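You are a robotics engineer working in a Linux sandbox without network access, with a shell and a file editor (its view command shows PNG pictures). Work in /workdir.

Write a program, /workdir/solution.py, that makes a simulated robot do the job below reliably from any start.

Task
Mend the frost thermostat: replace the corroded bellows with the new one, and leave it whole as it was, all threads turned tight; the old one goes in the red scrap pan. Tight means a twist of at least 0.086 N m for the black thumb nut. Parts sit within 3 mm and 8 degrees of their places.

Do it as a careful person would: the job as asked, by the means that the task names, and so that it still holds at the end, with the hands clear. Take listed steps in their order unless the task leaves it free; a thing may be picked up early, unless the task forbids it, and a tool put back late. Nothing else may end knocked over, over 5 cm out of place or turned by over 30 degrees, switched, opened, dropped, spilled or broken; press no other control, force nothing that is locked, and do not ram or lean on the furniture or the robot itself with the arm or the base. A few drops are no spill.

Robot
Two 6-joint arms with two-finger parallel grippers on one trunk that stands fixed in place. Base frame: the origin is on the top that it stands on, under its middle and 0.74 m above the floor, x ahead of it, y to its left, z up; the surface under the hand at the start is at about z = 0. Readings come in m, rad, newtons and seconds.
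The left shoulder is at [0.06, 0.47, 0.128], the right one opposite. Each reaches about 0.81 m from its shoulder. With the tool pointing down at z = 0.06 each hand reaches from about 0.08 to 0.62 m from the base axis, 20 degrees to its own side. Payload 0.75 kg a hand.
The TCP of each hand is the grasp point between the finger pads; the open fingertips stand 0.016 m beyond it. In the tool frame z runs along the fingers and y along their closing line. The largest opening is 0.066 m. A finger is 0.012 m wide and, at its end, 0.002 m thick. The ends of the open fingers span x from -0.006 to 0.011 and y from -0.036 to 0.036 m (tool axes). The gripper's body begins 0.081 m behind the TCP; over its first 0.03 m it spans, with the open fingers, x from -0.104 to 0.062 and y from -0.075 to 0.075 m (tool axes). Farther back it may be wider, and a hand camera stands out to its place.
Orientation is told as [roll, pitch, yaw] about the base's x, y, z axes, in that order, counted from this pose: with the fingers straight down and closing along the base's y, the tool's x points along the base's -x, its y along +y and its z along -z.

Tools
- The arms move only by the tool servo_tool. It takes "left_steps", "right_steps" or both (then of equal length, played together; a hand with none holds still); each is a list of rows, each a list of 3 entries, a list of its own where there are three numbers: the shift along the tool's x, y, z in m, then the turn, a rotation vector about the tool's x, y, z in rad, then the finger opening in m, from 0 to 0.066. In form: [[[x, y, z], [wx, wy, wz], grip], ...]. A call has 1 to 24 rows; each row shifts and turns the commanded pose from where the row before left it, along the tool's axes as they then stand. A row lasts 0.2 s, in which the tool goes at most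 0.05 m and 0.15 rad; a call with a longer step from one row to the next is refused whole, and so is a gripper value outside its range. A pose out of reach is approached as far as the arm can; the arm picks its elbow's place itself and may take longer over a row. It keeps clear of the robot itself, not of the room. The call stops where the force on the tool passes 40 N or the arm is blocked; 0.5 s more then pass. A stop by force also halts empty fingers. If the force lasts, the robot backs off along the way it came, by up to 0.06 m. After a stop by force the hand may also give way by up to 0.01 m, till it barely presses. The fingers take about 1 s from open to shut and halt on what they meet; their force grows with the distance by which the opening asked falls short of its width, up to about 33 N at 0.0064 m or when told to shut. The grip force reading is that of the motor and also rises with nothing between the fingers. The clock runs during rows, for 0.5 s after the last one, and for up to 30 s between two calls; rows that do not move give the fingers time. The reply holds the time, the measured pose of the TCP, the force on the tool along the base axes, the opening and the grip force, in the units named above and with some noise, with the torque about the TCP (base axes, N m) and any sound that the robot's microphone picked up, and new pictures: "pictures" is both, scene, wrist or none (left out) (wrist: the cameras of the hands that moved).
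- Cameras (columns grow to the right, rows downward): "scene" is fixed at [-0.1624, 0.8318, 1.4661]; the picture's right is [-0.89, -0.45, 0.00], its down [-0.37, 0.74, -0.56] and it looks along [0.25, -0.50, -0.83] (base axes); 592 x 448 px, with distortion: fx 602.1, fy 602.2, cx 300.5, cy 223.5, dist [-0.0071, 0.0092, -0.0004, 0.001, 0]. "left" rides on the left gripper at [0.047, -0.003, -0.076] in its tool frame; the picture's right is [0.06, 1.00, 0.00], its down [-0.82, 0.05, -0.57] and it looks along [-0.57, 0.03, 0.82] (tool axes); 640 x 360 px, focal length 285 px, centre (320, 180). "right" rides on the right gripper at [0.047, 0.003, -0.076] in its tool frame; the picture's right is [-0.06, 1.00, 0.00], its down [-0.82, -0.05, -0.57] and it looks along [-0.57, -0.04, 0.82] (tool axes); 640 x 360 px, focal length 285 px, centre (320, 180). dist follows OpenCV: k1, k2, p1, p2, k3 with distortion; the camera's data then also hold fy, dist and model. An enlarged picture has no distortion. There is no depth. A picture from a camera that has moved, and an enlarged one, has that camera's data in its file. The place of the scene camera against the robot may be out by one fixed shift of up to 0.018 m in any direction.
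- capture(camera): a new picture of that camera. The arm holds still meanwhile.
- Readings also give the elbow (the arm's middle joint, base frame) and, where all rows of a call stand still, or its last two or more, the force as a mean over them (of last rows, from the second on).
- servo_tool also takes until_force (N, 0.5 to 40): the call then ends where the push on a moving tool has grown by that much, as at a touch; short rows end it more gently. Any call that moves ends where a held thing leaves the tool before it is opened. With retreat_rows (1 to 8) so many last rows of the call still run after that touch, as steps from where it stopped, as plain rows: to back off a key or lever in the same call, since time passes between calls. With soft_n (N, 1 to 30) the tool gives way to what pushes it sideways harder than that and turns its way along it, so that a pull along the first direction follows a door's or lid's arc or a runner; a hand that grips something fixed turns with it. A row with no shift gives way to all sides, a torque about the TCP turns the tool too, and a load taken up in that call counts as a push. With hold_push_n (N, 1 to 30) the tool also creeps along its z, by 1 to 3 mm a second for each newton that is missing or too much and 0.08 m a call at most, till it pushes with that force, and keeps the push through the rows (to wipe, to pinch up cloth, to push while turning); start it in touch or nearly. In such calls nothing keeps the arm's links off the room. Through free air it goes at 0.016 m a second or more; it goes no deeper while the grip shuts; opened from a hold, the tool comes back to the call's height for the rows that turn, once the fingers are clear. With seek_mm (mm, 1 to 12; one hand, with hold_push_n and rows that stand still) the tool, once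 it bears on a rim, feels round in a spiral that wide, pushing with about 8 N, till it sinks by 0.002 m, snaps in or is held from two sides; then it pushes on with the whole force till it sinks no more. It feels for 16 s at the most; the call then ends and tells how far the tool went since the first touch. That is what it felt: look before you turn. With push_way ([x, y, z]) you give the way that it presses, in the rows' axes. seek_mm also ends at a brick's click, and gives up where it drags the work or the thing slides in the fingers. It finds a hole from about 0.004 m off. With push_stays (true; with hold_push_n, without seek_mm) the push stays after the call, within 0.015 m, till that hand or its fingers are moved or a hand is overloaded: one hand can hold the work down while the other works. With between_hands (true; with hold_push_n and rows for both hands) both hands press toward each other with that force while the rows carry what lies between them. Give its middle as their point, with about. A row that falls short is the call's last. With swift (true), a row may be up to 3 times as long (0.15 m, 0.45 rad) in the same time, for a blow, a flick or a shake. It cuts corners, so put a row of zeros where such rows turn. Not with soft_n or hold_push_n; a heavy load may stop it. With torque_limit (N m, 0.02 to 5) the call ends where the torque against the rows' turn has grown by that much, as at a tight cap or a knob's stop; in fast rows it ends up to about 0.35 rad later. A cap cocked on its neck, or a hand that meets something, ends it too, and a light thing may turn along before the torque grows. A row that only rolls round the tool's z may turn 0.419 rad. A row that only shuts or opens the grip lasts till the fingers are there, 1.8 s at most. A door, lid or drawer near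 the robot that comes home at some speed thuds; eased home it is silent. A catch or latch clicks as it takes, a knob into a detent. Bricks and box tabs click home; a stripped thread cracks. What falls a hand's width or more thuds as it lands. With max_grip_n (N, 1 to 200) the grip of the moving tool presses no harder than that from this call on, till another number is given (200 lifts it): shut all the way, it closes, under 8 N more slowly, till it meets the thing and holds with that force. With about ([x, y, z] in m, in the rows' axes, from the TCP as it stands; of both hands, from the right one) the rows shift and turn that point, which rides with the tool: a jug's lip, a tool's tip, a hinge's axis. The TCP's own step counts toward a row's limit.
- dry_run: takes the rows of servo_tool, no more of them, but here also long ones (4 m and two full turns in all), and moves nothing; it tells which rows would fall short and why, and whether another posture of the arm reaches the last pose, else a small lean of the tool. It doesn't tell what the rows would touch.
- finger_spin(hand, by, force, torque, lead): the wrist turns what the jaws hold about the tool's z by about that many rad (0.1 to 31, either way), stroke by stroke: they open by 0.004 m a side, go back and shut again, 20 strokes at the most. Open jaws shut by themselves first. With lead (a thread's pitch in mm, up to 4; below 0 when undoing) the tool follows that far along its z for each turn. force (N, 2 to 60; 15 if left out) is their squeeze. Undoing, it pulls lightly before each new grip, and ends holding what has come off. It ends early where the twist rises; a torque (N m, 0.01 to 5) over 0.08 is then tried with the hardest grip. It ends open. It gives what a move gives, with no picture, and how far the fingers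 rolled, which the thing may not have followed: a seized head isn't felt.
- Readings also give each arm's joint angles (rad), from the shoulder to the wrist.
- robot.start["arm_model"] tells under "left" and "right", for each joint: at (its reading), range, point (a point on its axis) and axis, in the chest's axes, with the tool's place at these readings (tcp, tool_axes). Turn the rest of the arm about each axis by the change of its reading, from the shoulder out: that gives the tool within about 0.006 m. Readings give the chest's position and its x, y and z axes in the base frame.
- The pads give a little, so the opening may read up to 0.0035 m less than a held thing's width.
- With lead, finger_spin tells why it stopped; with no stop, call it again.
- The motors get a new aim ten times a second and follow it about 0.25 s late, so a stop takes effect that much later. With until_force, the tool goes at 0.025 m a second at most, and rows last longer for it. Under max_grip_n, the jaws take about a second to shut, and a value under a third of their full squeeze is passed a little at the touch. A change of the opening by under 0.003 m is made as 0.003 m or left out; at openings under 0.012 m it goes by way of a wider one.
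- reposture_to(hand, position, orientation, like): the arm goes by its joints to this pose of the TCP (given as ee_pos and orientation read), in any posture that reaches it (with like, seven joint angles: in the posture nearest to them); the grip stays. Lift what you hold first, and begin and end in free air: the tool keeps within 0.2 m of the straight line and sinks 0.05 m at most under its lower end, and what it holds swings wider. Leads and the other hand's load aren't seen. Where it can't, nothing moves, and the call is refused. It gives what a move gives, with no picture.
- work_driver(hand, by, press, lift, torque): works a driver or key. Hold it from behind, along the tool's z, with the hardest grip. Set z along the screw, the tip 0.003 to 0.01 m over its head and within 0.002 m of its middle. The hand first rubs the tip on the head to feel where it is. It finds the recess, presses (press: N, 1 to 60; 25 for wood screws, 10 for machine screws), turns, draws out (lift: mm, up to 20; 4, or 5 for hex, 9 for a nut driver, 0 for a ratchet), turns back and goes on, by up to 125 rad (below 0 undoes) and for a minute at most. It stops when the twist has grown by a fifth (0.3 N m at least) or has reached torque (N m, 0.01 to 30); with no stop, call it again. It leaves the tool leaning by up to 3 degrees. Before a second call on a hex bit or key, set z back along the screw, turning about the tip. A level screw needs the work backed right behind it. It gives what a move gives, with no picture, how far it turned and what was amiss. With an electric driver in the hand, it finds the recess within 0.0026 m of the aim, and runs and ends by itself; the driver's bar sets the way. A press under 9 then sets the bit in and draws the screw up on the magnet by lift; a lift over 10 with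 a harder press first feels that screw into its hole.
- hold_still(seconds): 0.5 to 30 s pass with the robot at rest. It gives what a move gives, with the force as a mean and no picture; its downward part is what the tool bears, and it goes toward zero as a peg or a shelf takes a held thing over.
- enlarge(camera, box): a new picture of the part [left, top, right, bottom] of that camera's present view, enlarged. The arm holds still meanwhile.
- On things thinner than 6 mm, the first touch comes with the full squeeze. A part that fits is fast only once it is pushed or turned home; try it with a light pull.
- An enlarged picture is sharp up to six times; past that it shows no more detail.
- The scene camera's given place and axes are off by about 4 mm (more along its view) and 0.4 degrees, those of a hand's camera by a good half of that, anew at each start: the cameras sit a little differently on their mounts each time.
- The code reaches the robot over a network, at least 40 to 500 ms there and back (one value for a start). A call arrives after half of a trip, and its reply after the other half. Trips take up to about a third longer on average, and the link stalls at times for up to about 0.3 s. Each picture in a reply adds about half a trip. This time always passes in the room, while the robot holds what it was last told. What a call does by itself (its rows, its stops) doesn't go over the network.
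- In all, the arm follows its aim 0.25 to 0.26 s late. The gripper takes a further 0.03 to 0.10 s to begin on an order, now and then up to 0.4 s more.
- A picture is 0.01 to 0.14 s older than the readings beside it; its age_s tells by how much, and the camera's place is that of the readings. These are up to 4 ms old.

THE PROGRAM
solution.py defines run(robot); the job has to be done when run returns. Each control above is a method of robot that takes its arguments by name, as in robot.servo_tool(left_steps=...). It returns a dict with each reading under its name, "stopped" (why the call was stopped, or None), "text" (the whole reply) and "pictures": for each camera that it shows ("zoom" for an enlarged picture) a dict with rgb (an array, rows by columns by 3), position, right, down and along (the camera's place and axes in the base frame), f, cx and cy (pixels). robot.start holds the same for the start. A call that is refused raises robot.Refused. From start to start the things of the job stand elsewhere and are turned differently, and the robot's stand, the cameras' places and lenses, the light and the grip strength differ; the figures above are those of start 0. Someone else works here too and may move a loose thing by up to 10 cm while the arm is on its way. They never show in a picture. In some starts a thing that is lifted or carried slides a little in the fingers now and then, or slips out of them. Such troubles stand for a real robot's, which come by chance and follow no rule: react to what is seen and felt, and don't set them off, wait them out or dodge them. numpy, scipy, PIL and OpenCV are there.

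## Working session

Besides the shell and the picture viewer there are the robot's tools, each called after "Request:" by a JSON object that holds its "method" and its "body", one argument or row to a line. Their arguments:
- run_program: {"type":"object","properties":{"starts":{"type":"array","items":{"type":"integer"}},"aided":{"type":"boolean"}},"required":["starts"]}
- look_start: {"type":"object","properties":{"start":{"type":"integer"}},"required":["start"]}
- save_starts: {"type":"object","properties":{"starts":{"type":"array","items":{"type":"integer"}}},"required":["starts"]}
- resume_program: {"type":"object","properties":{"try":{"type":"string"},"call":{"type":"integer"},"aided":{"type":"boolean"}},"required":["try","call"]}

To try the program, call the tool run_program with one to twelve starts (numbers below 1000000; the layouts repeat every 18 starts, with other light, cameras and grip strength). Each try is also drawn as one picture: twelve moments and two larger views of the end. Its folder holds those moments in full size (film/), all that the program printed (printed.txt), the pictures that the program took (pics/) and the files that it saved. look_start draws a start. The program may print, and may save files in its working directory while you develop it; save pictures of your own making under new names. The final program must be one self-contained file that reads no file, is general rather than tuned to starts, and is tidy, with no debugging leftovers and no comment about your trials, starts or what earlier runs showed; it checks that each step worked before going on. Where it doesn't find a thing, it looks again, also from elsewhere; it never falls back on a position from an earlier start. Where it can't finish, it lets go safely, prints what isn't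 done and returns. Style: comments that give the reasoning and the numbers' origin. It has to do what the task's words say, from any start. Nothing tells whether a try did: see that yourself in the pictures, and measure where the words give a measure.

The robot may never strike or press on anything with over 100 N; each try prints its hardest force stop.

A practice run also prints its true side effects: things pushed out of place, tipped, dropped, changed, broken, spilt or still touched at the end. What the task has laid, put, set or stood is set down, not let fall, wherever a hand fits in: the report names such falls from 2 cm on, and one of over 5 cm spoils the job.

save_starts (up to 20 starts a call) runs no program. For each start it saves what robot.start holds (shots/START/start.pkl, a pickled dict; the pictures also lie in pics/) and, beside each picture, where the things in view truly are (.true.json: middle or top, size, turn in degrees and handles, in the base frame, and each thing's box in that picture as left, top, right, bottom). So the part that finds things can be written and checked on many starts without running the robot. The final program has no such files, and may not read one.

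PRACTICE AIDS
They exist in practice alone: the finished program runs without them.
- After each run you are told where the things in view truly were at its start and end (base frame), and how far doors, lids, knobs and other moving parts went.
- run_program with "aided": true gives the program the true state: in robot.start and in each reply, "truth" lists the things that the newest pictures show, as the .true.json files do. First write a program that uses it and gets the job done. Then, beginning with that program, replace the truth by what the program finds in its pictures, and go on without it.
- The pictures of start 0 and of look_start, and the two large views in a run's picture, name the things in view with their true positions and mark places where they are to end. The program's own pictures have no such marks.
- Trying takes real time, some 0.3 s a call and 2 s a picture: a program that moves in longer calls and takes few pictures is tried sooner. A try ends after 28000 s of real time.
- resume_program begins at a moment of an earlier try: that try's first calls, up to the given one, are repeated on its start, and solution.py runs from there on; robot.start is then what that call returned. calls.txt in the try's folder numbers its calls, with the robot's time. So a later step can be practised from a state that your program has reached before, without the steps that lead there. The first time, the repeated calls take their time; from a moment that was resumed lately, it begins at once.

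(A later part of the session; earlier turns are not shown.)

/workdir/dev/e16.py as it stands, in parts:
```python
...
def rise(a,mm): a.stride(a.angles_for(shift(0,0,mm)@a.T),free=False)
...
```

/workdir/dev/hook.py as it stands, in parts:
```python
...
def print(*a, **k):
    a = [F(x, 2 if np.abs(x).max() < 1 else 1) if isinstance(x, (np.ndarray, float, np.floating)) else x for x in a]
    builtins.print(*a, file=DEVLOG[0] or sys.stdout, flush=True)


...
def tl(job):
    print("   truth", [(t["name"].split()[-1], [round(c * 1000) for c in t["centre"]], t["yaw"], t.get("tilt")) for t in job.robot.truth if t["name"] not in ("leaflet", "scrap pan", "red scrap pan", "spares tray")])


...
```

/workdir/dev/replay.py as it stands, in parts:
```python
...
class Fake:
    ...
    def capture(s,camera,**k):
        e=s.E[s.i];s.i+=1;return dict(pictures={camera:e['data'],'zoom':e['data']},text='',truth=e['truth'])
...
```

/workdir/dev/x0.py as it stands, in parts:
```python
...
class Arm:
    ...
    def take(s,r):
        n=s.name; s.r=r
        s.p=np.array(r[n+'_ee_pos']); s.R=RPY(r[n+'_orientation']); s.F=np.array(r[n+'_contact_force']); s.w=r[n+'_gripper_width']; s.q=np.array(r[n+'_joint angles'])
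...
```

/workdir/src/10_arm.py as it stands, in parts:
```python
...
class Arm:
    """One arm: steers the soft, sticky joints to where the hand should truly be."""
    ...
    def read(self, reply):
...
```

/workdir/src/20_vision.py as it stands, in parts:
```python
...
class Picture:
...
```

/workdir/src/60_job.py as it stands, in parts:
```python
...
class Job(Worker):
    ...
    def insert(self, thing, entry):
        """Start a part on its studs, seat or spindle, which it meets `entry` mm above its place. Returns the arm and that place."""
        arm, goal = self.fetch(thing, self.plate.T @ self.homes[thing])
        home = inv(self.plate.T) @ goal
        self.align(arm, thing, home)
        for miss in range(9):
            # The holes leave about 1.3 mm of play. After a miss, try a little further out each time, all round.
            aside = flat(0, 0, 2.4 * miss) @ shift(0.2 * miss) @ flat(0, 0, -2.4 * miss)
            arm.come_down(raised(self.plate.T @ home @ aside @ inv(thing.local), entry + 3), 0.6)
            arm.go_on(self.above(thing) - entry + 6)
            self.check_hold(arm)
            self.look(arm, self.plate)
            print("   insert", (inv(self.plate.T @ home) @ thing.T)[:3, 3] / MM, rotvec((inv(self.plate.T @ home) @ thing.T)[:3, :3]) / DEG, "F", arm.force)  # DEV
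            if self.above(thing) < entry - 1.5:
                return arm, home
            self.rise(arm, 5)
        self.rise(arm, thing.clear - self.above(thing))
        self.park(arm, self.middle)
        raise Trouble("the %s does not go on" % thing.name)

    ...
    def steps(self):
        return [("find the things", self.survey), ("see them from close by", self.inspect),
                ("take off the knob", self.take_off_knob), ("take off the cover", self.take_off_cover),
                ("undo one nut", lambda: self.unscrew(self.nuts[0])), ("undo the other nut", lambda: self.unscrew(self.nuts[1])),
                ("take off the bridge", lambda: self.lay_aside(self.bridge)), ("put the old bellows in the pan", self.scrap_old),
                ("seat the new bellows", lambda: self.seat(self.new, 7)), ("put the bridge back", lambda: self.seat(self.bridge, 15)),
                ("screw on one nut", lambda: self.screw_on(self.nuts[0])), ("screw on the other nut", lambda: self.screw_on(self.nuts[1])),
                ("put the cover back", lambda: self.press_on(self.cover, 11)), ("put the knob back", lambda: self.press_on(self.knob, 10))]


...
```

```bash
cd /workdir && cat dev/hook.py dev/nt.py dev/kin.py dev/mk.sh dev/show.sh; ls runs | tail -12
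```

```text
# ================================================================ DEV HOOKS
import pickle, time, sys, traceback
np.set_printoptions(precision=2, suppress=True, linewidth=200)
import builtins
DEVLOG = [None]


def print(*a, **k):
    a = [F(x, 2 if np.abs(x).max() < 1 else 1) if isinstance(x, (np.ndarray, float, np.floating)) else x for x in a]
    builtins.print(*a, file=DEVLOG[0] or sys.stdout, flush=True)


def F(v, n=1):
    return ",".join("%.*f" % (n, x) for x in np.ravel(v))


TRUE_NAMES = {"thermostat": "thermostat wall plate", "cover": "vented cover", "knob": "temperature knob", "bridge": "switch bridge"}


class Spy:
    def __init__(self, robot):
        self.robot, self.start, self.Refused, self.n, self.truth, self.t = robot, robot.start, robot.Refused, 0, [], 0

    def __getattr__(self, name):
        def call(**kw):
            r = getattr(self.robot, name)(**kw)
            self.n += 1; self.reply = r
            self.t = r.get("t", self.t)
            if r.get("truth"): self.truth = r["truth"]
            if r.get("pictures"): self.last = r
            if r.get("stopped") or "heard" in r["text"] or name in ("reposture_to", "finger_spin") or "seek_mm" in kw:
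                print("   [%d]" % self.n, name, r.get("stopped"), "|", " | ".join(l for l in r["text"].split("\n") if not l.startswith(("left", "right", "chest", "t:")))[:400])
            return r
        return call


def state_of(job):
    for arm in job.arms: arm.hold_of = next((i for i, t in enumerate(job.all_things) if t.grip is arm.hold), -1) if arm.hold else None
    ix = lambda n: None if n is None else job.nodes.index(n)
    return dict(P=job.P.copy(), nodes=[{k: getattr(n, k) for k in ("aim", "ease", "ease_doubt", "offset", "opening", "seen_at", "q", "width", "hold_of")} if n in job.arms
                                       else (ix(n.parent), n.local) for n in job.nodes], notes=getattr(job, "notes", {}), turns=[job.turns_up[n] for n in job.nuts])


def restore(job, d):
    job.P = d["P"].copy(); job.notes = d["notes"]; job.turns_up = dict(zip(job.nuts, d.get("turns", (0, 0))))
    for n, s in zip(job.nodes, d["nodes"]):
        if n in job.arms:
            n.__dict__.update(s); i = s.get("hold_of")
            n.hold = None if i is None else SPINDLE_GRIP if i < 0 else job.all_things[i].grip
        else: n.parent, n.local = None if s[0] is None else job.nodes[s[0]], s[1]


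def mark(job, name):
    print("MARK", name, "call", job.robot.n, "t", job.robot.t)
    pickle.dump(dict(state_of(job), call=job.robot.n), open("state_%s.pkl" % name, "wb"))


def true_of(job, thing):
    name = TRUE_NAMES.get(thing.name, thing.name)
    c = [t for t in job.robot.truth if "centre" in t and (t["name"].endswith(name) or name == "thumb nut" and "nut" in t["name"])]
    return min(c, key=lambda t: norm(np.array(t["centre"][:2]) - thing.T[:2, 3])) if c else None


def tl(job):
    print("   truth", [(t["name"].split()[-1], [round(c * 1000) for c in t["centre"]], t["yaw"], t.get("tilt")) for t in job.robot.truth if t["name"] not in ("leaflet", "scrap pan", "red scrap pan", "spares tray")])


_picture, _observe, _COUNT = World.picture, World.observe, [0]


def picture_(self, camera, zoom_on=None):
    p = _picture(self, camera, zoom_on)
    _COUNT[0] += 1
    p.number = _COUNT[0]
    p.canvas = cv2.resize(p.rgb, None, fx=1.5, fy=1.5, interpolation=cv2.INTER_CUBIC)[..., ::-1].copy()
    cv2.drawContours(p.canvas, cv2.findContours(cv2.resize(p.hidden, None, fx=1.5, fy=1.5), cv2.RETR_LIST, cv2.CHAIN_APPROX_SIMPLE)[0], -1, (255, 128, 0), 1)
    p.path = "v_%03d_%s.jpg" % (p.number, camera.name)
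    cv2.imwrite(p.path, p.canvas)
    data = dict(list(self.robot.last["pictures"].values())[0]); data["rgb"] = cv2.imencode(".png", data["rgb"])[1]
    with open("log.pkl", "ab") as f:
        pickle.dump(dict(number=p.number, call=self.robot.n, camera=camera.name, data=data, state=state_of(self), truth=self.robot.truth, zoom=zoom_on is not None), f)
    return p


def observe_(self, picture, group, need=0.6, unseen=0.3):
    before = inv(picture.camera.T) @ group[0].T
    picture.last = None
    shares = _observe(self, picture, group, need, unseen)
    if need < 1 and picture.last is not None:
        thing, ok = group[0], shares[-1] >= need
        t = true_of(self, thing)
        d = inv(before) @ inv(picture.camera.T) @ thing.T
        e = "" if t is None else "e %s %.0f" % (F((thing.T[:3, 3] - np.r_[t["centre"][:2], t["foot_top_z"][0]]) * 1000, 0), wrap(yaw_of(thing.T) - t["yaw"] * DEG) / DEG)
        arm = picture.camera.parent
        if ok or need < 0.61:
            print("  p%d c%d %s %s%s %.2f n=%d d=%s %.1f %s" % (picture.number, self.robot.n, picture.camera.name[0], thing.name.split()[-1][:6], "" if ok else " FAIL", shares[-1], len(picture.last[1]),
                  F(d[:3, 3] * 1000), norm(rotvec(d[:3, :3])) / DEG, e))
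            at = np.vstack([f[1] for f in picture.last[0]])
            for a, w in zip(at, picture.last[2]):
                cv2.circle(picture.canvas, tuple(int(v) for v in ((a + .5) * 1.5 - .5) * 16), 12, (0, 0, 255) if not ok else (255, 0, 255) if w > .45 else (0, 200, 255), -1, cv2.LINE_AA, 4)
            cv2.imwrite(picture.path, picture.canvas)
    return shares


World.picture, World.observe = picture_, observe_


def begin(robot, resume=None):
    spy = Spy(robot)
    if resume is None:
        return Job(spy)
    run_dir, name = resume
    d = pickle.load(open("/workdir/runs/%s/state_%s.pkl" % (run_dir, name), "rb"))
    spy.start = pickle.load(open("/workdir/runs/%s/start.pkl" % run_dir, "rb"))
    job = Job(spy)
    restore(job, d)
    spy.n = d["call"]
    r = spy.hold_still(seconds=0.5)
    for arm in job.arms: arm.read(r)
    return job


def run(robot):
    DEVLOG[0] = open("dev.txt", "w")
    job = begin(robot, RESUME)
    pickle.dump(job.robot.start, open("start.pkl", "wb"))
    t0 = time.time()
    steps = job.steps()
    try:
        for i, (what, step) in enumerate(steps):
            if FIRST <= i < LAST:
                mark(job, str(i)); print("STEP", i, what, "real %.0f" % (time.time() - t0))
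                job.attempt(step)
        mark(job, str(min(LAST, len(steps))))
        extra(job)
    except Exception:
        print(traceback.format_exc()); builtins.print("EXC", traceback.format_exc().strip().split("\n")[-1])
    print("END calls", job.robot.n, "pictures", _COUNT[0], "real %.0f" % (time.time() - t0))


RESUME, FIRST, LAST = None, 0, 99


def extra(job):
    pass
def nt(job, arm, tag):
    job.robot.capture(camera=arm.name)
    try:
        n = min([t for t in job.robot.truth if "nut" in t["name"]], key=lambda t: norm(np.array(t["centre"][:2]) - arm.T[:2, 3])); p = [t for t in job.robot.truth if "plate" in t["name"]][0]
    except Exception:
        print("  ", tag, "not seen"); return
    print("  ", tag, "c%d" % job.robot.n, "nut", n["centre"], "rel %.0f" % ((n["yaw"] - p["yaw"]) % 360), n["tilt"], "plate", p["centre"], p["yaw"], p["tilt"], "tz %.2f" % arm.torque[2], "F", arm.force, "w %.4f" % arm.width)
def lift(job, arm, mm=5):
    arm.push([0, 0, 0]); start = arm.T
    arm.settle(raised(start, mm), 1, 3, free=False); nt(job, arm, "lift"); arm.settle(start, 1, 3, free=False)
def rel(job, thing, home, tag):
    D = inv(job.plate.T @ home) @ thing.T
    arm = thing.parent
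    print("  ", tag, "c%d" % job.robot.n, D[:3, 3] / MM, rotvec(D[:3, :3]) / DEG, "F", arm.force)
    return D
def scan(job, arm, thing, home, entry, offs, deep=6):
    for x, y, w in offs:
        goal = lambda: job.plate.T @ home @ shift(x, y) @ flat(0, 0, w * DEG)
        arm.settle(raised(goal() @ inv(thing.local), entry + 4), 0.6, 4)
        job.look(arm, job.plate)
        arm.settle(raised(goal() @ inv(thing.local), entry + 3), 0.35, 4)
        A = inv(job.plate.T @ home) @ thing.T
        arm.stride(arm.angles_for(raised(goal() @ inv(thing.local), entry - deep)), speed=0.025, free=False)
        B = inv(job.plate.T @ home) @ thing.T
        print("SCAN", (x, y, w), "from", A[:2, 3] / MM, "%.1f" % (yaw_of(A) / DEG), "to", B[:3, 3] / MM, "%.1f" % (yaw_of(B) / DEG), "F", arm.force)
        arm.stride(arm.angles_for(raised(thing.T @ inv(thing.local), entry + 4 - B[2, 3] / MM)), speed=0.025, free=False)
def scan2(job, arm, thing, home, entry, offs, deep=5):
    for x, y, w in offs:
        goal = lambda: job.plate.T @ home @ shift(x, y) @ flat(0, 0, w * DEG)
        arm.come_down(raised(goal() @ inv(thing.local), entry + 3), 0.4)
        A = inv(job.plate.T @ home) @ thing.T
        arm.go_on(A[2, 3] / MM - entry + deep)
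        B = inv(job.plate.T @ home) @ thing.T
        print("SCAN", (x, y, w), "from", A[:3, 3] / MM, "%.1f" % (yaw_of(A) / DEG), "to", B[:3, 3] / MM, "%.1f" % (yaw_of(B) / DEG), "F", arm.force)
        arm.stride(arm.angles_for(raised(thing.T @ inv(thing.local), entry + 7 - B[2, 3] / MM)), speed=0.025, free=False)
        job.look(arm, job.plate)
# kinematic dry run of the whole plan on the true layouts: python3 dev/kin.py 0 1 2 ...
import pickle,sys,os,time,traceback,glob
sys.path.insert(0,'/workdir/dev');from lay import layout
exec(''.join(open(f).read() for f in sorted(glob.glob('/workdir/src/*.py'))).replace("print(\"  ","(lambda *a:0)(\"  "))
np.set_printoptions(precision=2,suppress=True,linewidth=200)
class R:
    Refused=Exception
def play(self,steps,end,**k):
    self.aim=end;self.q=end-SAG;self.calls=getattr(self,'calls',0)+1;self.time+=.5+.2*len(steps)
    if self.opening>0:self.width=self.opening
Arm.play=play;Arm.learn_ease=lambda *a:None
def stride(self,*t,**k):
    self.calls=getattr(self,'calls',0)+1;self.q=t[-1];self.aim=self.q+SAG
    assert (np.abs(self.q-self.kin.limits.mean(1))<np.ptp(self.kin.limits,axis=1)/2).all(),self.q
    if self.opening>0:self.width=self.opening
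Arm.stride=stride;Arm.push=lambda *a,**k:None
def shut_on(self,arm,thing,grip): arm.opening=0;arm.width=grip.width;arm.hold=grip
Job.shut_on=shut_on;Job.look=lambda *a,**k:None;Job.search=lambda *a,**k:None
Job.pull_off=lambda self,arm,thing:self.take(arm,thing)
def comes_free(self,arm,nut): self.take(arm,nut);self.rise(arm,5);return True
Job.comes_free=comes_free
def sink(self,arm,goal,*a,**k): arm.stride(arm.angles_for(goal@inv(self.load(arm).local)));return 0
Job.sink=sink
LOG=[]
def wrapm(name,fmt):
    f=getattr(Job,name)
    def g(self,*a,**k):
        r=f(self,*a,**k);LOG.append(fmt(self,r,*a));return r
    setattr(Job,name,g)
tilt=lambda T:np.arccos(np.clip(-T[2,2],-1,1))/DEG
wrapm('two_holds',lambda s,r,lo,up,g:'%s%s x%.0f t%.0f/%.0f'%(up.name[0],r[0].name[0].upper(),r[1][0,3]/MM,tilt(r[1]),tilt(r[2])))
wrapm('strokes',lambda s,r,*a:'n%s%.0f'%(r[0].name[0].upper(),(r[2]-r[1])/DEG))
wrapm('parking',lambda s,r,arm,th,G,near:'P%s%s%.0f'%(th.name[0],arm.name[0].upper(),norm(r[:2,3]-near)/MM))
wrapm('fetch',lambda s,r,th,g:'F%s%s t%.0f'%(th.name[0],r[0].name[0].upper(),tilt(r[0].T)))
exec(open('/workdir/dev/kin_extra.py').read())
for s in map(int,sys.argv[1:]):
    r=R();r.start=pickle.load(open(f'/workdir/shots/{s}/start.pkl','rb'));d=layout(s)
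    if s%18!=10: d.update(layout(s%18+18))
    else: d['spares tray']=dict(centre=[-.006,.287],yaw=-57)
    job=Job(r);LOG.clear();t0=time.time()
    if 'new bellows' not in d: d['new bellows']=d.get('spares tray',dict(centre=[.2,-.25],yaw=0))
    if 'spares tray' not in d: d['spares tray']=d['new bellows']
    if 'scrap pan' not in d: d['scrap pan']=dict(centre=d['red scrap pan']['top'],yaw=d['red scrap pan']['yaw'])
    for th,n in ((job.plate,'vented cover'),(job.tray,'spares tray'),(job.pan,'scrap pan'),(job.leaflet,'leaflet'),(job.new,'new bellows')):
        if n in d: job.put(th,None,flat(*d[n]['centre'][:2],d[n]['yaw']*DEG)@shift(y=-30 if n=='leaflet' else 0,z=4 if th is job.new else 0),STANDING)
    for a in job.arms: a.stride(a.rest)
    try:
        for what,step in job.steps()[1:]: step()
    except Exception as e:
        LOG.append('!! %s: %s'%(what,e if isinstance(e,Trouble) else traceback.format_exc()))
    print(s,'%.0fs'%(time.time()-t0),' | '.join(LOG),flush=True)
# usage: sh dev/mk.sh [extra file]   (dev build with hooks)
cd /workdir; cat src/*.py dev/hook.py $1 > solution.py; python3 -m py_compile solution.py
# usage: sh dev/show.sh run [grep -v pattern]
cut -c1-${W:-150} /workdir/runs/$1*/dev.txt | grep -v "^  File\|^    [a-z~^(]\|^  *[~^]*$\|^MARK" | grep -v "${2:-zzzz}"
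040_start13
041_start13
042_start13
043_start13
044_start13
045_start13
046_start13
047_start13
048_start13
049_start13
050_start13
051_start13
```

```bash
cd /workdir && ls runs/051_start13 | grep -v "^v_" ; W=170 sh dev/show.sh 051 | tail -42; ls runs | tr '\n' ' '; du -sh runs; df -h . | tail -1
```

```text
calls.txt
dev.txt
film.png
log.pkl
printed.txt
solution.py
start.pkl
state_10.pkl
state_11.pkl
state_12.pkl
state_13.pkl
state_14.pkl
  p36 c626 r cover 0.98 n=135 d=0.1,0.0,-0.0 0.1 e 3,2,1 0
  p36 c626 r thermo 0.78 n=15 d=0.5,0.1,-0.3 0.1 e 2,2,-0 0
   insert -0.4,0.4,5.7 0.24,0.07,-0.10 F 1.3,2.7,4.6
   press 6 1.9 1.2,3.8,13.9 []
   press 11 1.8 2.2,2.3,16.9 []
   [630] servo_tool None | heard: snap
   press 16 1.1 2.6,2.8,20.6 ['heard: snap']
  p37 c633 r thermo 0.95 n=137 d=-0.2,0.4,0.9 0.2 e 2,1,-0 0
STEP 13 put the knob back real 375
  p38 c635 r thermo 0.94 n=137 d=-0.1,-0.1,0.1 0.0 e 2,1,-0 0
  p38 c635 r knob 0.99 n=183 d=0.1,-0.4,0.3 0.1 e 2,1,1 0
   hover -3.5,0.9,0.0 -0.08,0.56,0.76 -0.04,-0.20,-0.35,0.52,0.15,-0.31
  p39 c642 r knob 0.90 n=148 d=0.0,-0.1,-0.1 0.7 e 1,1,0 0
  p39 c642 r thermo 0.81 n=81 d=0.1,-0.3,-0.2 0.1 e 2,1,-0 0
     view (0, 0) 64
     view (-15, 0) 61
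     view (-30, 0) 63
     view (40, 0) 66
     view (0, 35) 47
     view (0, -35) 120
     view (0, 65) 79
     view (0, -65) 131
  p40 c644 r knob 0.89 n=147 d=-0.2,0.2,-0.4 0.2 e 1,2,1 0
  p40 c644 r thermo 0.98 n=116 d=-0.4,-0.6,0.1 0.2 e 2,2,-0 0
  p41 c647 r knob 0.60 n=148 d=-0.0,0.1,-0.1 0.1 e 2,1,1 0
  p41 c647 r thermo 0.95 n=65 d=0.1,0.6,0.0 0.1 e 2,2,-0 0
      come_down -0.8,-0.8,-1.7 -0.16,-0.02,-0.12
      come_down -0.17,-0.25,0.78 -0.15,0.19,0.29
  p42 c651 r knob FAIL 0.60 n=152 d=0.0,0.0,0.0 0.0 e 2,2,0 1
  p42 c651 r knob 0.88 n=149 d=0.4,1.2,-1.4 1.9 e 3,2,-1 1
  p42 c651 r thermo 0.96 n=79 d=0.1,-0.0,0.0 0.1 e 2,0,-0 0
   insert -0.3,2.2,8.2 1.4,-1.4,-0.2 F 1.6,3.1,18.1
   press 6 3.1 -1.1,-1.7,10.7 []
   press 11 3.1 -0.1,-2.4,15.4 []
   press 16 3.0 2.5,3.6,22.2 []
   press 21 2.8 0.0,-2.3,23.6 []
   press 26 2.4 0.4,-0.7,26.0 []
   press 31 2.0 2.6,3.5,30.4 []
   [659] servo_tool None | heard: snap
  p43 c661 r thermo 0.83 n=284 d=1.5,0.0,-0.5 0.3 e 2,2,-0 0
   truth [('plate', [246, -120, 25], -85.0, 0), ('bellows', [247, -128, 22], -8.0, 0), ('bridge', [247, -128, 50], -85.0, 0), ('nut', [244, -90, 46], -47.0, 0), ('nut', [
END calls 661 pictures 43 real 420
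003_start16 004_start16 005_start13 005_start16 006_start16 007_start13 008_start13 009_start13 010_start13 011_start13 012_start13 013_start13 014_start13 015_start13 016_start13 016_start31 016_start49 017_start13 017_start31 018_start13 018_start19 019_start13 020_start13 020_start31 020_start49 021_start13 022_start13 023_start13 024_start13 025_start13 026_start13 027_start13 028_start13 029_start13 031_start0 031_start1 031_start2 031_start3 031_start4 031_start5 031_start6 031_start7 031_start8 032_start36 032_start37 032_start38 032_start39 032_start40 032_start41 032_start42 032_start43 032_start44 032_start45 032_start46 032_start47 033_start48 033_start49 033_start50 033_start51 033_start52 033_start53 034_start13 035_start13 036_start31 036_start57 037_start13 038_start13 039_start13 040_start13 041_start13 042_start13 043_start13 044_start13 045_start13 046_start13 047_start13 048_start13 049_start13 050_start13 051_start13 846M	runs
/dev/vda        252G  2.5G   79G   3% /
```

```bash
cd /workdir && python3 - <<'E'
import re
s=open('dev/kin.py').read()
a=s.index("Job.shut_on=shut_on");b=s.index("LOG=[]")
s=s[:a]+'''Job.shut_on=shut_on;Job.search=lambda *a,**k:None
PIC={}
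def look(self,arm,*a,**k):
    if arm.name not in PIC: PIC[arm.name]=Picture(self.robot.start["pictures"][arm.name])
    return PIC[arm.name]
Job.look=look
Job.pull_off=lambda self,arm,thing:self.take(arm,thing)
def comes_away(self,arm,nut,mm):
    if mm==12: self.take(arm,nut);self.rise(arm,12);return True
    return False
Job.comes_away=comes_away
_twist=Job.twist
def twist(self,arm,nut,angle,press,**k):
    _twist(self,arm,nut,angle,press,**k);return angle>0 and self.turns_up[nut]<0
Job.twist=twist
def push(self,force,*a,**k):
    if force[2]<-10:self.heard.append('heard: snap')
Arm.push=push
'''+s[b:]
s=s.replace('''.replace("print(\\"  ","(lambda *a:0)(\\"  "))''','''.replace(" print(\\"  "," (lambda *a:0)(\\"  "))''')
open('dev/kin.py','w').write(s)
E
sed -i 's/self.press_on(self.knob, 10)/self.press_on(self.knob, 8.7)/; s/if self.above(thing) < entry - 1.5:/if self.above(thing) < entry - 2:/' src/60_job.py
export OMP_NUM_THREADS=1; (timeout 550 python3 dev/kin.py 0 1 2 3 4 5 6 7 8 > /tmp/k1.txt 2>&1 &) ; timeout 550 python3 dev/kin.py 9 10 11 12 13 14 15 16 17 > /tmp/k2.txt 2>&1; sleep 20; cat /tmp/k1.txt /tmp/k2.txt | cut -c1-420
```

```text
0 23s kR x38 t30/24 | PkL87 | bL x-14 t30/30 | PcL150 | nL315 | PtL75 | nR315 | PtR85 | PbR162 | FcR t0 | FnL t0 | FbR t0 | FtL t0 | nL315 | nL315 | FtR t0 | nR315 | nR315 | FcR t0 | FkL t0
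1 17s kR x38 t30/24 | PkL85 | bR x26 t30/45 | PcR95 | nR315 | PtR75 | nR315 | PtR67 | PbR121 | FcR t0 | FnR t12 | FbR t0 | FtR t0 | nR315 | nR315 | FtR t0 | nR315 | nR315 | FcR t0 | FkR t0
2 19s kR x36 t45/46 | PkL85 | bR x36 t45/45 | PcR121 | nL315 | PtL67 | nL315 | PtL81 | PbL142 | FcR t12 | FnL t0 | FbL t0 | FtL t0 | nL315 | nL315 | FtL t0 | nL315 | nL315 | FcL t0 | FkL t12
3 21s kR x38 t30/24 | PkL90 | bR x38 t30/30 | PcR91 | nL315 | PtL75 | nR315 | PtR54 | PbR101 | FcR t0 | FnL t0 | FbR t0 | FtL t0 | nL315 | nL315 | FtR t0 | nR315 | nR315 | FcL t15 | FkR t12
4 21s kR x38 t30/24 | PkL91 | bR x26 t30/45 | PcR181 | nL315 | PtL67 | nL315 | PtL67 | PbL108 | FcL t12 | FnL t0 | FbL t12 | FtL t0 | nL315 | nL315 | FtL t0 | nL315 | nL315 | FcL t0 | FkL t0
5 25s kL x-26 t30/24 | PkR90 | bL x-14 t30/30 | PcL91 | nL315 | PtL81 | nR315 | PtR60 | PbR121 | FcR t0 | FnL t0 | FbR t0 | FtL t0 | nL315 | nL315 | FtR t0 | nR315 | nR315 | FcR t15 | FkR t12
6 28s kL x38 t30/24 | PkR127 | bR x-14 t30/30 | PcR129 | nR315 | PtR67 | nR315 | PtR75 | PbL165 | FcL t0 | FnR t12 | FbL t0 | FtR t0 | nR315 | nR315 | FtL t0 | nL315 | nL315 | FcL t0 | FkR t0
7 19s kR x38 t30/24 | PkL87 | bR x26 t30/45 | PcR135 | nR315 | PtR91 | nR315 | PtR54 | PbR181 | FcR t0 | FnR t0 | FbR t0 | FtR t0 | nR315 | nR315 | FtR t0 | nR315 | nR315 | FcR t0 | FkR t12
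9 14s kL x38 t30/24 | PkR127 | bL x38 t30/30 | PcL135 | nR315 | PtR67 | nR315 | PtR150 | !! take off the bridge: there is no room to put down the bridge
10 3s !! take off the knob: the two hands cannot both get at the thermostat
11 18s kL x-26 t30/24 | PkR85 | bL x-14 t30/30 | PcL87 | nR315 | PtR67 | nR315 | PtR54 | PbR124 | FcR t0 | FnL t12 | FbR t0 | FtR t0 | nR315 | nR315 | FtR t0 | nR315 | nR315 | FcR t0 | FkR t0
12 23s kL x-26 t30/24 | PkR108 | bL x-14 t30/30 | PcL129 | nL315 | PtL76 | nR315 | PtR67 | PbL151 | FcR t0 | FnL t12 | FbL t0 | FtL t0 | nL315 | nL315 | FtR t0 | nR315 | nR315 | FcL t15 | FkR t0
13 20s kR x38 t30/24 | PkL90 | bR x38 t30/30 | PcR135 | nR315 | PtR67 | nR315 | PtR64 | PbR117 | FcR t12 | FnL t12 | FbR t0 | FtR t0 | nR315 | nR315 | FtR t0 | nR315 | nR315 | FcR t0 | FkR t0
14 21s kL x-26 t30/24 | PkR87 | bL x-14 t30/30 | PcL87 | nL315 | PtL75 | nL315 | PtL64 | PbL121 | FcR t12 | FnL t12 | FbL t12 | FtL t0 | nL315 | nL315 | FtL t0 | nL315 | nL315 | FcL t0 | FkL t0
15 27s kL x-26 t30/24 | PkR87 | bL x-14 t30/30 | PcL96 | nR315 | PtR75 | nR315 | PtR54 | PbR121 | FcR t0 | FnL t0 | FbR t0 | FtR t0 | nR315 | nR315 | FtR t0 | nR315 | nR315 | FcR t0 | FkR t0
16 21s kR x38 t30/24 | PkL96 | bL x-14 t30/30 | PcL121 | nR315 | PtR75 | nR315 | PtR60 | PbR87 | FcR t0 | FnL t24 | FbR t0 | FtR t0 | nR315 | nR315 | FtR t0 | nR315 | nR315 | FcR t15 | FkR t0
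17 9s kR x-26 t30/24 | PkL114 | !! take off the knob: there is no clear way for the left arm
```

```bash
cd /workdir && cat /tmp/k1.txt | tail -1 | cut -c1-400; cat > dev/r1.py <<'E'
def extra(job):
    job.robot.capture(camera="scene"); tl(job)
E
sh dev/mk.sh dev/r1.py
```

```text
7 19s kR x38 t30/24 | PkL87 | bR x26 t30/45 | PcR135 | nR315 | PtR91 | nR315 | PtR54 | PbR181 | FcR t0 | FnR t0 | FbR t0 | FtR t0 | nR315 | nR315 | FtR t0 | nR315 | nR315 | FcR t0 | FkR t12
```

Request:
{"method": "run_program", "body": {
  "starts": [0,1,3],
  "aided": true
}}

```text
start 0: the program ran to its end; ended at 1414 s after 660 calls; force stops 0; side effects: none; picture: runs/052_start0/film.png
truly, at the start (base frame, m): thermostat wall plate middle [0.13, 0.006, 0.025], turned -73.0 degrees; new bellows middle [0.194, 0.198, 0.015], turned -117.0 degrees; vented cover middle [0.13, 0.006, 0.034], turned -73.0 degrees; temperature knob middle [0.132, -0.002, 0.067], turned -73.0 degrees; red scrap pan top [0.18, -0.158, 0.004], turned 83.0 degrees; leaflet middle [0.571, 0.02, 0.133], turned -109.0 degrees; spares tray middle [0.194, 0.198, 0.012], turned -117.0 degrees; scrap pan middle [0.18, -0.158, 0.015], turned 83.0 degrees
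truly, at the end (base frame, m): thermostat wall plate middle [0.144, -0.033, 0.025], turned -84.0 degrees; new bellows middle [0.145, -0.041, 0.022], turned -110.0 degrees; switch bridge middle [0.145, -0.042, 0.05], turned -84.0 degrees; black thumb nut middle [0.14, -0.003, 0.046], turned -62.0 degrees; black thumb nut middle [0.149, -0.079, 0.046], turned -84.0 degrees; vented cover middle [0.144, -0.033, 0.034], turned -83.0 degrees; temperature knob middle [0.144, -0.041, 0.067], turned -115.0 degrees; corroded bellows middle [0.184, -0.167, 0.015], turned -95.0 degrees; scrap pan middle [0.185, -0.172, 0.015], turned 87.0 degrees; spares tray middle [0.194, 0.198, 0.012], turned -117.0 degrees; leaflet middle [0.571, 0.02, 0.133], turned -109.0 degrees

start 1: the program ran to its end; ended at 1125 s after 589 calls; force stops 1, the hardest at 40 N; side effects: none; picture: runs/052_start1/film.png
truly, at the start (base frame, m): thermostat wall plate middle [0.259, -0.13, 0.025], turned -57.0 degrees; new bellows middle [0.159, 0.094, 0.015], turned -69.0 degrees; vented cover middle [0.259, -0.13, 0.034], turned -57.0 degrees; temperature knob middle [0.263, -0.136, 0.067], turned -57.0 degrees; red scrap pan top [0.29, -0.32, 0.004], turned -90.0 degrees; spares tray middle [0.159, 0.094, 0.012], turned -69.0 degrees; scrap pan middle [0.29, -0.32, 0.015], turned -90.0 degrees; leaflet middle [0.656, 0.024, 0.133], turned -97.0 degrees
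truly, at the end (base frame, m): thermostat wall plate middle [0.247, -0.146, 0.025], turned -58.0 degrees; vented cover middle [0.247, -0.146, 0.034], turned -58.0 degrees; temperature knob middle [0.252, -0.153, 0.067], turned -49.0 degrees; corroded bellows middle [0.294, -0.325, 0.015], turned -119.0 degrees; red scrap pan top [0.29, -0.32, 0.004], turned -90.0 degrees; scrap pan middle [0.29, -0.32, 0.015], turned -90.0 degrees; spares tray middle [0.159, 0.094, 0.012], turned -69.0 degrees; leaflet middle [0.656, 0.024, 0.133], turned -97.0 degrees

start 3: the program ran to its end; ended at 919 s after 462 calls; force stops 0; side effects: none; picture: runs/052_start3/film.png
truly, at the start (base frame, m): thermostat wall plate middle [0.317, 0.005, 0.025], turned -64.0 degrees; new bellows middle [0.353, 0.205, 0.015], turned -57.0 degrees; vented cover middle [0.317, 0.005, 0.034], turned -64.0 degrees; temperature knob middle [0.321, -0.002, 0.067], turned -64.0 degrees; red scrap pan top [0.29, -0.32, 0.004], turned -90.0 degrees; scrap pan middle [0.29, -0.32, 0.015], turned -90.0 degrees; spares tray middle [0.353, 0.205, 0.012], turned -57.0 degrees; leaflet middle [0.643, 0.056, 0.133], turned -91.0 degrees
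truly, at the end (base frame, m): thermostat wall plate middle [0.32, 0.01, 0.025], turned -85.0 degrees; new bellows middle [0.321, 0.002, 0.022], turned -141.0 degrees; switch bridge middle [0.321, 0.001, 0.051], turned -85.0 degrees; black thumb nut middle [0.317, 0.039, 0.046], turned -78.0 degrees; vented cover middle [0.409, 0.02, 0.024], turned -63.0 degrees; temperature knob middle [0.231, -0.003, 0.01], turned 27.0 degrees; corroded bellows middle [0.289, -0.322, 0.015], turned -87.0 degrees; red scrap pan top [0.29, -0.32, 0.004], turned -90.0 degrees; spares tray middle [0.353, 0.205, 0.012], turned -57.0 degrees; leaflet middle [0.643, 0.056, 0.133], turned -91.0 degrees; scrap pan middle [0.29, -0.32, 0.015], turned -90.0 degrees
EXC <run_path>.Trouble: there is no clear way for the left arm
```

```bash
cd /workdir; for r in runs/052*; do echo == $r; grep -h "STEP\|TROUBLE\|END\|Error\|left the tool" $r/dev.txt | cut -c1-150; done
```

```text
== runs/052_start0
STEP 0 find the things real 0
STEP 1 see them from close by real 28
STEP 2 take off the knob real 98
STEP 3 take off the cover real 296
STEP 4 undo one nut real 485
STEP 5 undo the other nut real 860
STEP 6 take off the bridge real 1174
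STEP 7 put the old bellows in the pan real 1224
STEP 8 seat the new bellows real 1275
STEP 9 put the bridge back real 1345
STEP 10 screw on one nut real 1405
STEP 11 screw on the other nut real 1876
STEP 12 put the cover back real 2375
STEP 13 put the knob back real 2572
END calls 660 pictures 119 real 2700
== runs/052_start1
STEP 0 find the things real 0
STEP 1 see them from close by real 25
STEP 2 take off the knob real 86
STEP 3 take off the cover real 259
STEP 4 undo one nut real 430
STEP 5 undo the other nut real 710
STEP 6 take off the bridge real 958
STEP 7 put the old bellows in the pan real 994
   TROUBLE the scrap pan is not where it was
STEP 8 seat the new bellows real 1058
STEP 9 put the bridge back real 1128
STEP 10 screw on one nut real 1186
STEP 11 screw on the other nut real 1501
   TROUBLE the thumb nut is not where it was
STEP 12 put the cover back real 1875
STEP 13 put the knob back real 1944
END calls 589 pictures 115 real 2015
== runs/052_start3
STEP 0 find the things real 0
STEP 1 see them from close by real 25
STEP 2 take off the knob real 86
STEP 3 take off the cover real 280
STEP 4 undo one nut real 431
STEP 5 undo the other nut real 739
   TROUBLE the thermostat is not where it was
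STEP 6 take off the bridge real 1038
STEP 7 put the old bellows in the pan real 1078
STEP 8 seat the new bellows real 1124
STEP 9 put the bridge back real 1183
STEP 10 screw on one nut real 1239
   TROUBLE the thermostat is not where it was
STEP 11 screw on the other nut real 1609
   TROUBLE there is no clear way for the left arm
   TROUBLE there is no clear way for the left arm
   TROUBLE there is no clear way for the left arm
   TROUBLE there is no clear way for the left arm
   TROUBLE there is no clear way for the left arm
   TROUBLE there is no clear way for the left arm
END calls 462 pictures 94 real 1620
```

```bash
cd /workdir; W=125 sh dev/show.sh 052_start0 "hover\|view (\|come_down" | awk '/STEP 2/,/STEP 6/' | cut -c1-110
```

```text
STEP 2 take off the knob real 98
  p11 c28 r thermo 0.99 n=292 d=0.9,0.6,0.6 0.3 e -9,-2,-0 0
  p12 c34 l thermo 0.84 n=277 d=-2.5,0.1,-2.3 0.4 e -8,-1,-0 0
  p13 c36 l thermo 0.90 n=284 d=0.3,-0.2,0.0 0.1 e -8,-1,-0 0
  p14 c38 l thermo 0.90 n=257 d=0.1,0.0,0.2 0.1 e -8,-1,-0 0
   pull 6 -0.8,2.4,-18.2 1.6,5.5,14.7 0.06 0.03 0.05
   [46] servo_tool None | heard: pop
   pull 10 -0.9,4.2,-11.7 1.1,1.9,21.2 5.3 0.03 0.05
  p15 c53 l knob 0.93 n=219 d=-0.6,0.1,0.8 1.3 e -8,-2,-0 1
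     lower 21.6 -5 -> -0.3,-1.4,-0.4 -0.18,-0.35,-0.11 F 0.8,-1.1,8.1
  p16 c57 l knob 0.96 n=227 d=0.0,0.0,-0.5 0.2 e -9,-1,-0 1
STEP 3 take off the cover real 296
  p17 c62 r thermo 0.98 n=123 d=3.3,-2.5,0.2 0.4 e -8,-2,-0 1
  p18 c64 r thermo 0.97 n=119 d=-0.1,0.3,0.1 0.1 e -8,-2,-0 0
  p19 c70 l thermo 0.96 n=68 d=0.1,-0.3,-0.0 0.6 e -8,-2,-0 -0
   [77] servo_tool None | heard: pop
   pull 6 -0.3,-4.5,-7.3 0.0,0.1,16.0 2.9 0.05 0.00
  p20 c86 r cover 0.86 n=85 d=1.0,-0.2,-1.5 0.9 e -8,-2,-1 -0
  p20 c86 r thermo 0.76 n=55 d=-1.7,-0.6,0.3 0.8 e -9,-4,-0 0
     lower 17.3 -5 -> 0.47,0.54,-0.17 0.19,0.14,-0.58 F 0.1,-1.3,11.8
  p21 c90 r thermo 0.87 n=121 d=-0.2,0.2,-0.4 0.2 e -9,-4,-0 -0
  p21 c90 r cover 0.89 n=121 d=0.0,0.1,-0.2 0.2 e -8,-2,-0 -0
STEP 4 undo one nut real 485
  p22 c92 r thermo 0.97 n=329 d=-1.1,-0.2,-0.7 0.2 e -9,-4,-0 0
  p23 c95 r thermo 0.97 n=546 d=-0.2,0.1,-0.5 0.2 e -9,-4,-0 0
   stroke 0.62 -1.7,1.9,18.7 0.19,-0.14,-0.05 2.7,-1.5,17.8 0.0140
  p24 c103 r thermo 0.97 n=587 d=1.7,1.1,-0.3 0.2 e -8,-3,-0 0
   stroke 1.25 -0.8,-1.2,10.3 0.08,-0.08,-0.06 2.0,0.0,18.8 0.0136
  p25 c112 r thermo 0.96 n=518 d=0.8,0.5,-0.1 0.1 e -9,-3,-0 0
   stroke 1.87 -0.2,2.6,10.3 -0.01,-0.26,0.02 1.8,-0.6,17.8 0.0136
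  p26 c121 r thermo 0.96 n=534 d=1.0,0.7,0.1 0.5 e -9,-4,-0 1
   stroke 2.49 0.5,8.4,15.0 -0.32,-0.05,0.00 1.9,-0.7,18.3 0.0136
  p27 c130 r thermo 0.97 n=488 d=2.0,-0.5,-0.0 0.1 e -8,-4,-0 1
   stroke 3.12 -1.4,2.3,13.6 0.00,-0.12,-0.02 2.3,-1.7,20.0 0.0140
  p28 c139 r thermo 0.95 n=530 d=2.9,-0.9,0.1 0.6 e -8,-4,-0 0
   stroke 3.74 -1.9,-9.2,6.0 0.37,0.05,-0.07 1.9,-0.4,17.4 0.0136
  p29 c148 r thermo 0.97 n=548 d=1.6,-0.1,-0.0 0.2 e -9,-4,-0 0
   stroke 4.36 -1.3,-3.6,10.5 0.13,-0.24,0.00 3.0,-2.0,18.4 0.0140
  p30 c156 r thermo 0.97 n=524 d=3.7,-1.0,-0.0 0.8 e -9,-4,-0 -0
   stroke 4.99 -1.8,-4.1,9.1 0.30,-0.09,-0.06 1.6,-0.6,19.3 0.0136
  p31 c165 r thermo 0.96 n=528 d=2.0,-0.6,0.0 0.3 e -9,-4,-0 0
   stroke 5.61 -1.6,-5.7,6.6 0.31,-0.03,-0.02 2.2,-0.8,18.4 0.0136
  p32 c174 r thermo 0.97 n=524 d=2.4,-0.3,-0.1 0.5 e -8,-4,-0 1
   stroke 5.74 -2.1,-4.2,6.2 0.35,-0.17,-0.05 1.4,-0.1,19.1 0.0136
  p33 c183 r thermo 0.94 n=522 d=1.2,-0.3,-0.0 0.1 e -8,-4,-0 1
   stroke 6.36 -0.7,4.3,12.8 -0.15,-0.03,0.00 2.3,-0.6,19.3 0.0136
  p34 c190 r thermo 0.91 n=376 d=4.1,-1.3,-0.2 0.2 e -8,-3,-0 1
  p35 c192 r thermo 0.91 n=332 d=0.5,-0.3,0.0 0.1 e -8,-4,-0 1
   lift 0.37 0.91 12.4 12.4
  p36 c194 r nut 0.87 n=24 d=-0.1,-0.0,-0.1 0.0 e -9,-3,-1 -119
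     lower 20.8 -5 -> -0.1,0.2,-1.3 -0.31,0.08,-0.30 F 0.4,6.5,11.3
  p37 c198 r thermo 0.91 n=59 d=0.3,-0.4,0.7 0.1 e -8,-4,-0 1
  p37 c198 r nut 0.96 n=39 d=0.2,0.7,-0.7 0.0 e -9,-4,-0 -119
STEP 5 undo the other nut real 860
  p38 c200 r thermo 0.90 n=422 d=-0.1,0.1,0.4 0.1 e -8,-4,-0 1
  p39 c203 r thermo 0.87 n=281 d=0.1,0.3,0.1 0.1 e -8,-4,0 1
   stroke 0.88 0.5,7.7,18.6 -0.27,-0.10,0.07 1.7,-1.3,17.5 0.0140
  p40 c213 r thermo 0.90 n=288 d=0.4,-1.5,-0.7 1.5 e -9,-2,-0 0
   stroke 1.75 -0.3,-0.7,10.0 0.21,-0.14,0.02 1.2,-0.3,19.1 0.0136
  p41 c221 r thermo 0.92 n=291 d=1.3,-0.9,-0.1 0.2 e -9,-3,-0 -0
   stroke 2.62 -0.7,0.6,9.8 0.31,-0.07,-0.06 1.2,-0.3,19.1 0.0136
  p42 c230 r thermo 0.91 n=282 d=0.7,0.1,-0.1 0.1 e -9,-2,-0 -0
   stroke 3.50 0.7,2.5,11.2 0.23,0.01,-0.03 0.9,-1.1,20.1 0.0136
  p43 c239 r thermo 0.95 n=281 d=0.4,-0.6,0.1 0.2 e -9,-3,-0 1
   stroke 4.37 2.1,10.5,15.6 -0.25,-0.07,0.05 0.6,0.1,19.5 0.0136
  p44 c246 r thermo 0.95 n=272 d=0.8,0.0,0.0 0.2 e -9,-3,-0 0
   stroke 5.25 1.0,2.7,11.9 0.06,0.02,0.04 -0.1,0.5,19.7 0.0136
  p45 c255 r thermo 0.95 n=275 d=0.7,-0.3,0.0 0.1 e -9,-3,-0 1
   stroke 5.62 -1.4,-1.0,8.1 0.40,-0.06,-0.04 0.5,-0.2,19.4 0.0136
  p46 c263 r thermo 0.94 n=269 d=0.2,-0.1,-0.0 0.1 e -9,-2,-0 1
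   stroke 6.50 -0.9,-3.3,7.9 0.14,-0.20,0.04 1.5,0.7,19.4 0.0136
  p47 c269 r thermo 0.76 n=363 d=1.8,0.2,-0.2 0.6 e -9,-3,-0 0
  p48 c271 r thermo 0.85 n=334 d=2.7,-1.0,0.1 1.1 e -9,-3,0 0
   lift 0.30 0.85 11.7 12.4
  p49 c274 r nut 0.87 n=23 d=0.3,-0.4,-0.1 0.0 e -9,-1,1 -152
     lower 21.5 -5 -> 0.17,-0.23,-0.62 -0.15,0.01,-0.16 F 1.2,3.9,16.7
  p50 c278 r thermo 0.72 n=229 d=1.0,0.1,-1.0 0.7 e -9,-2,-0 0
  p50 c278 r nut 0.96 n=38 d=0.2,-0.2,-0.1 0.0 e -8,-2,-0 -152
STEP 6 take off the bridge real 1174
```

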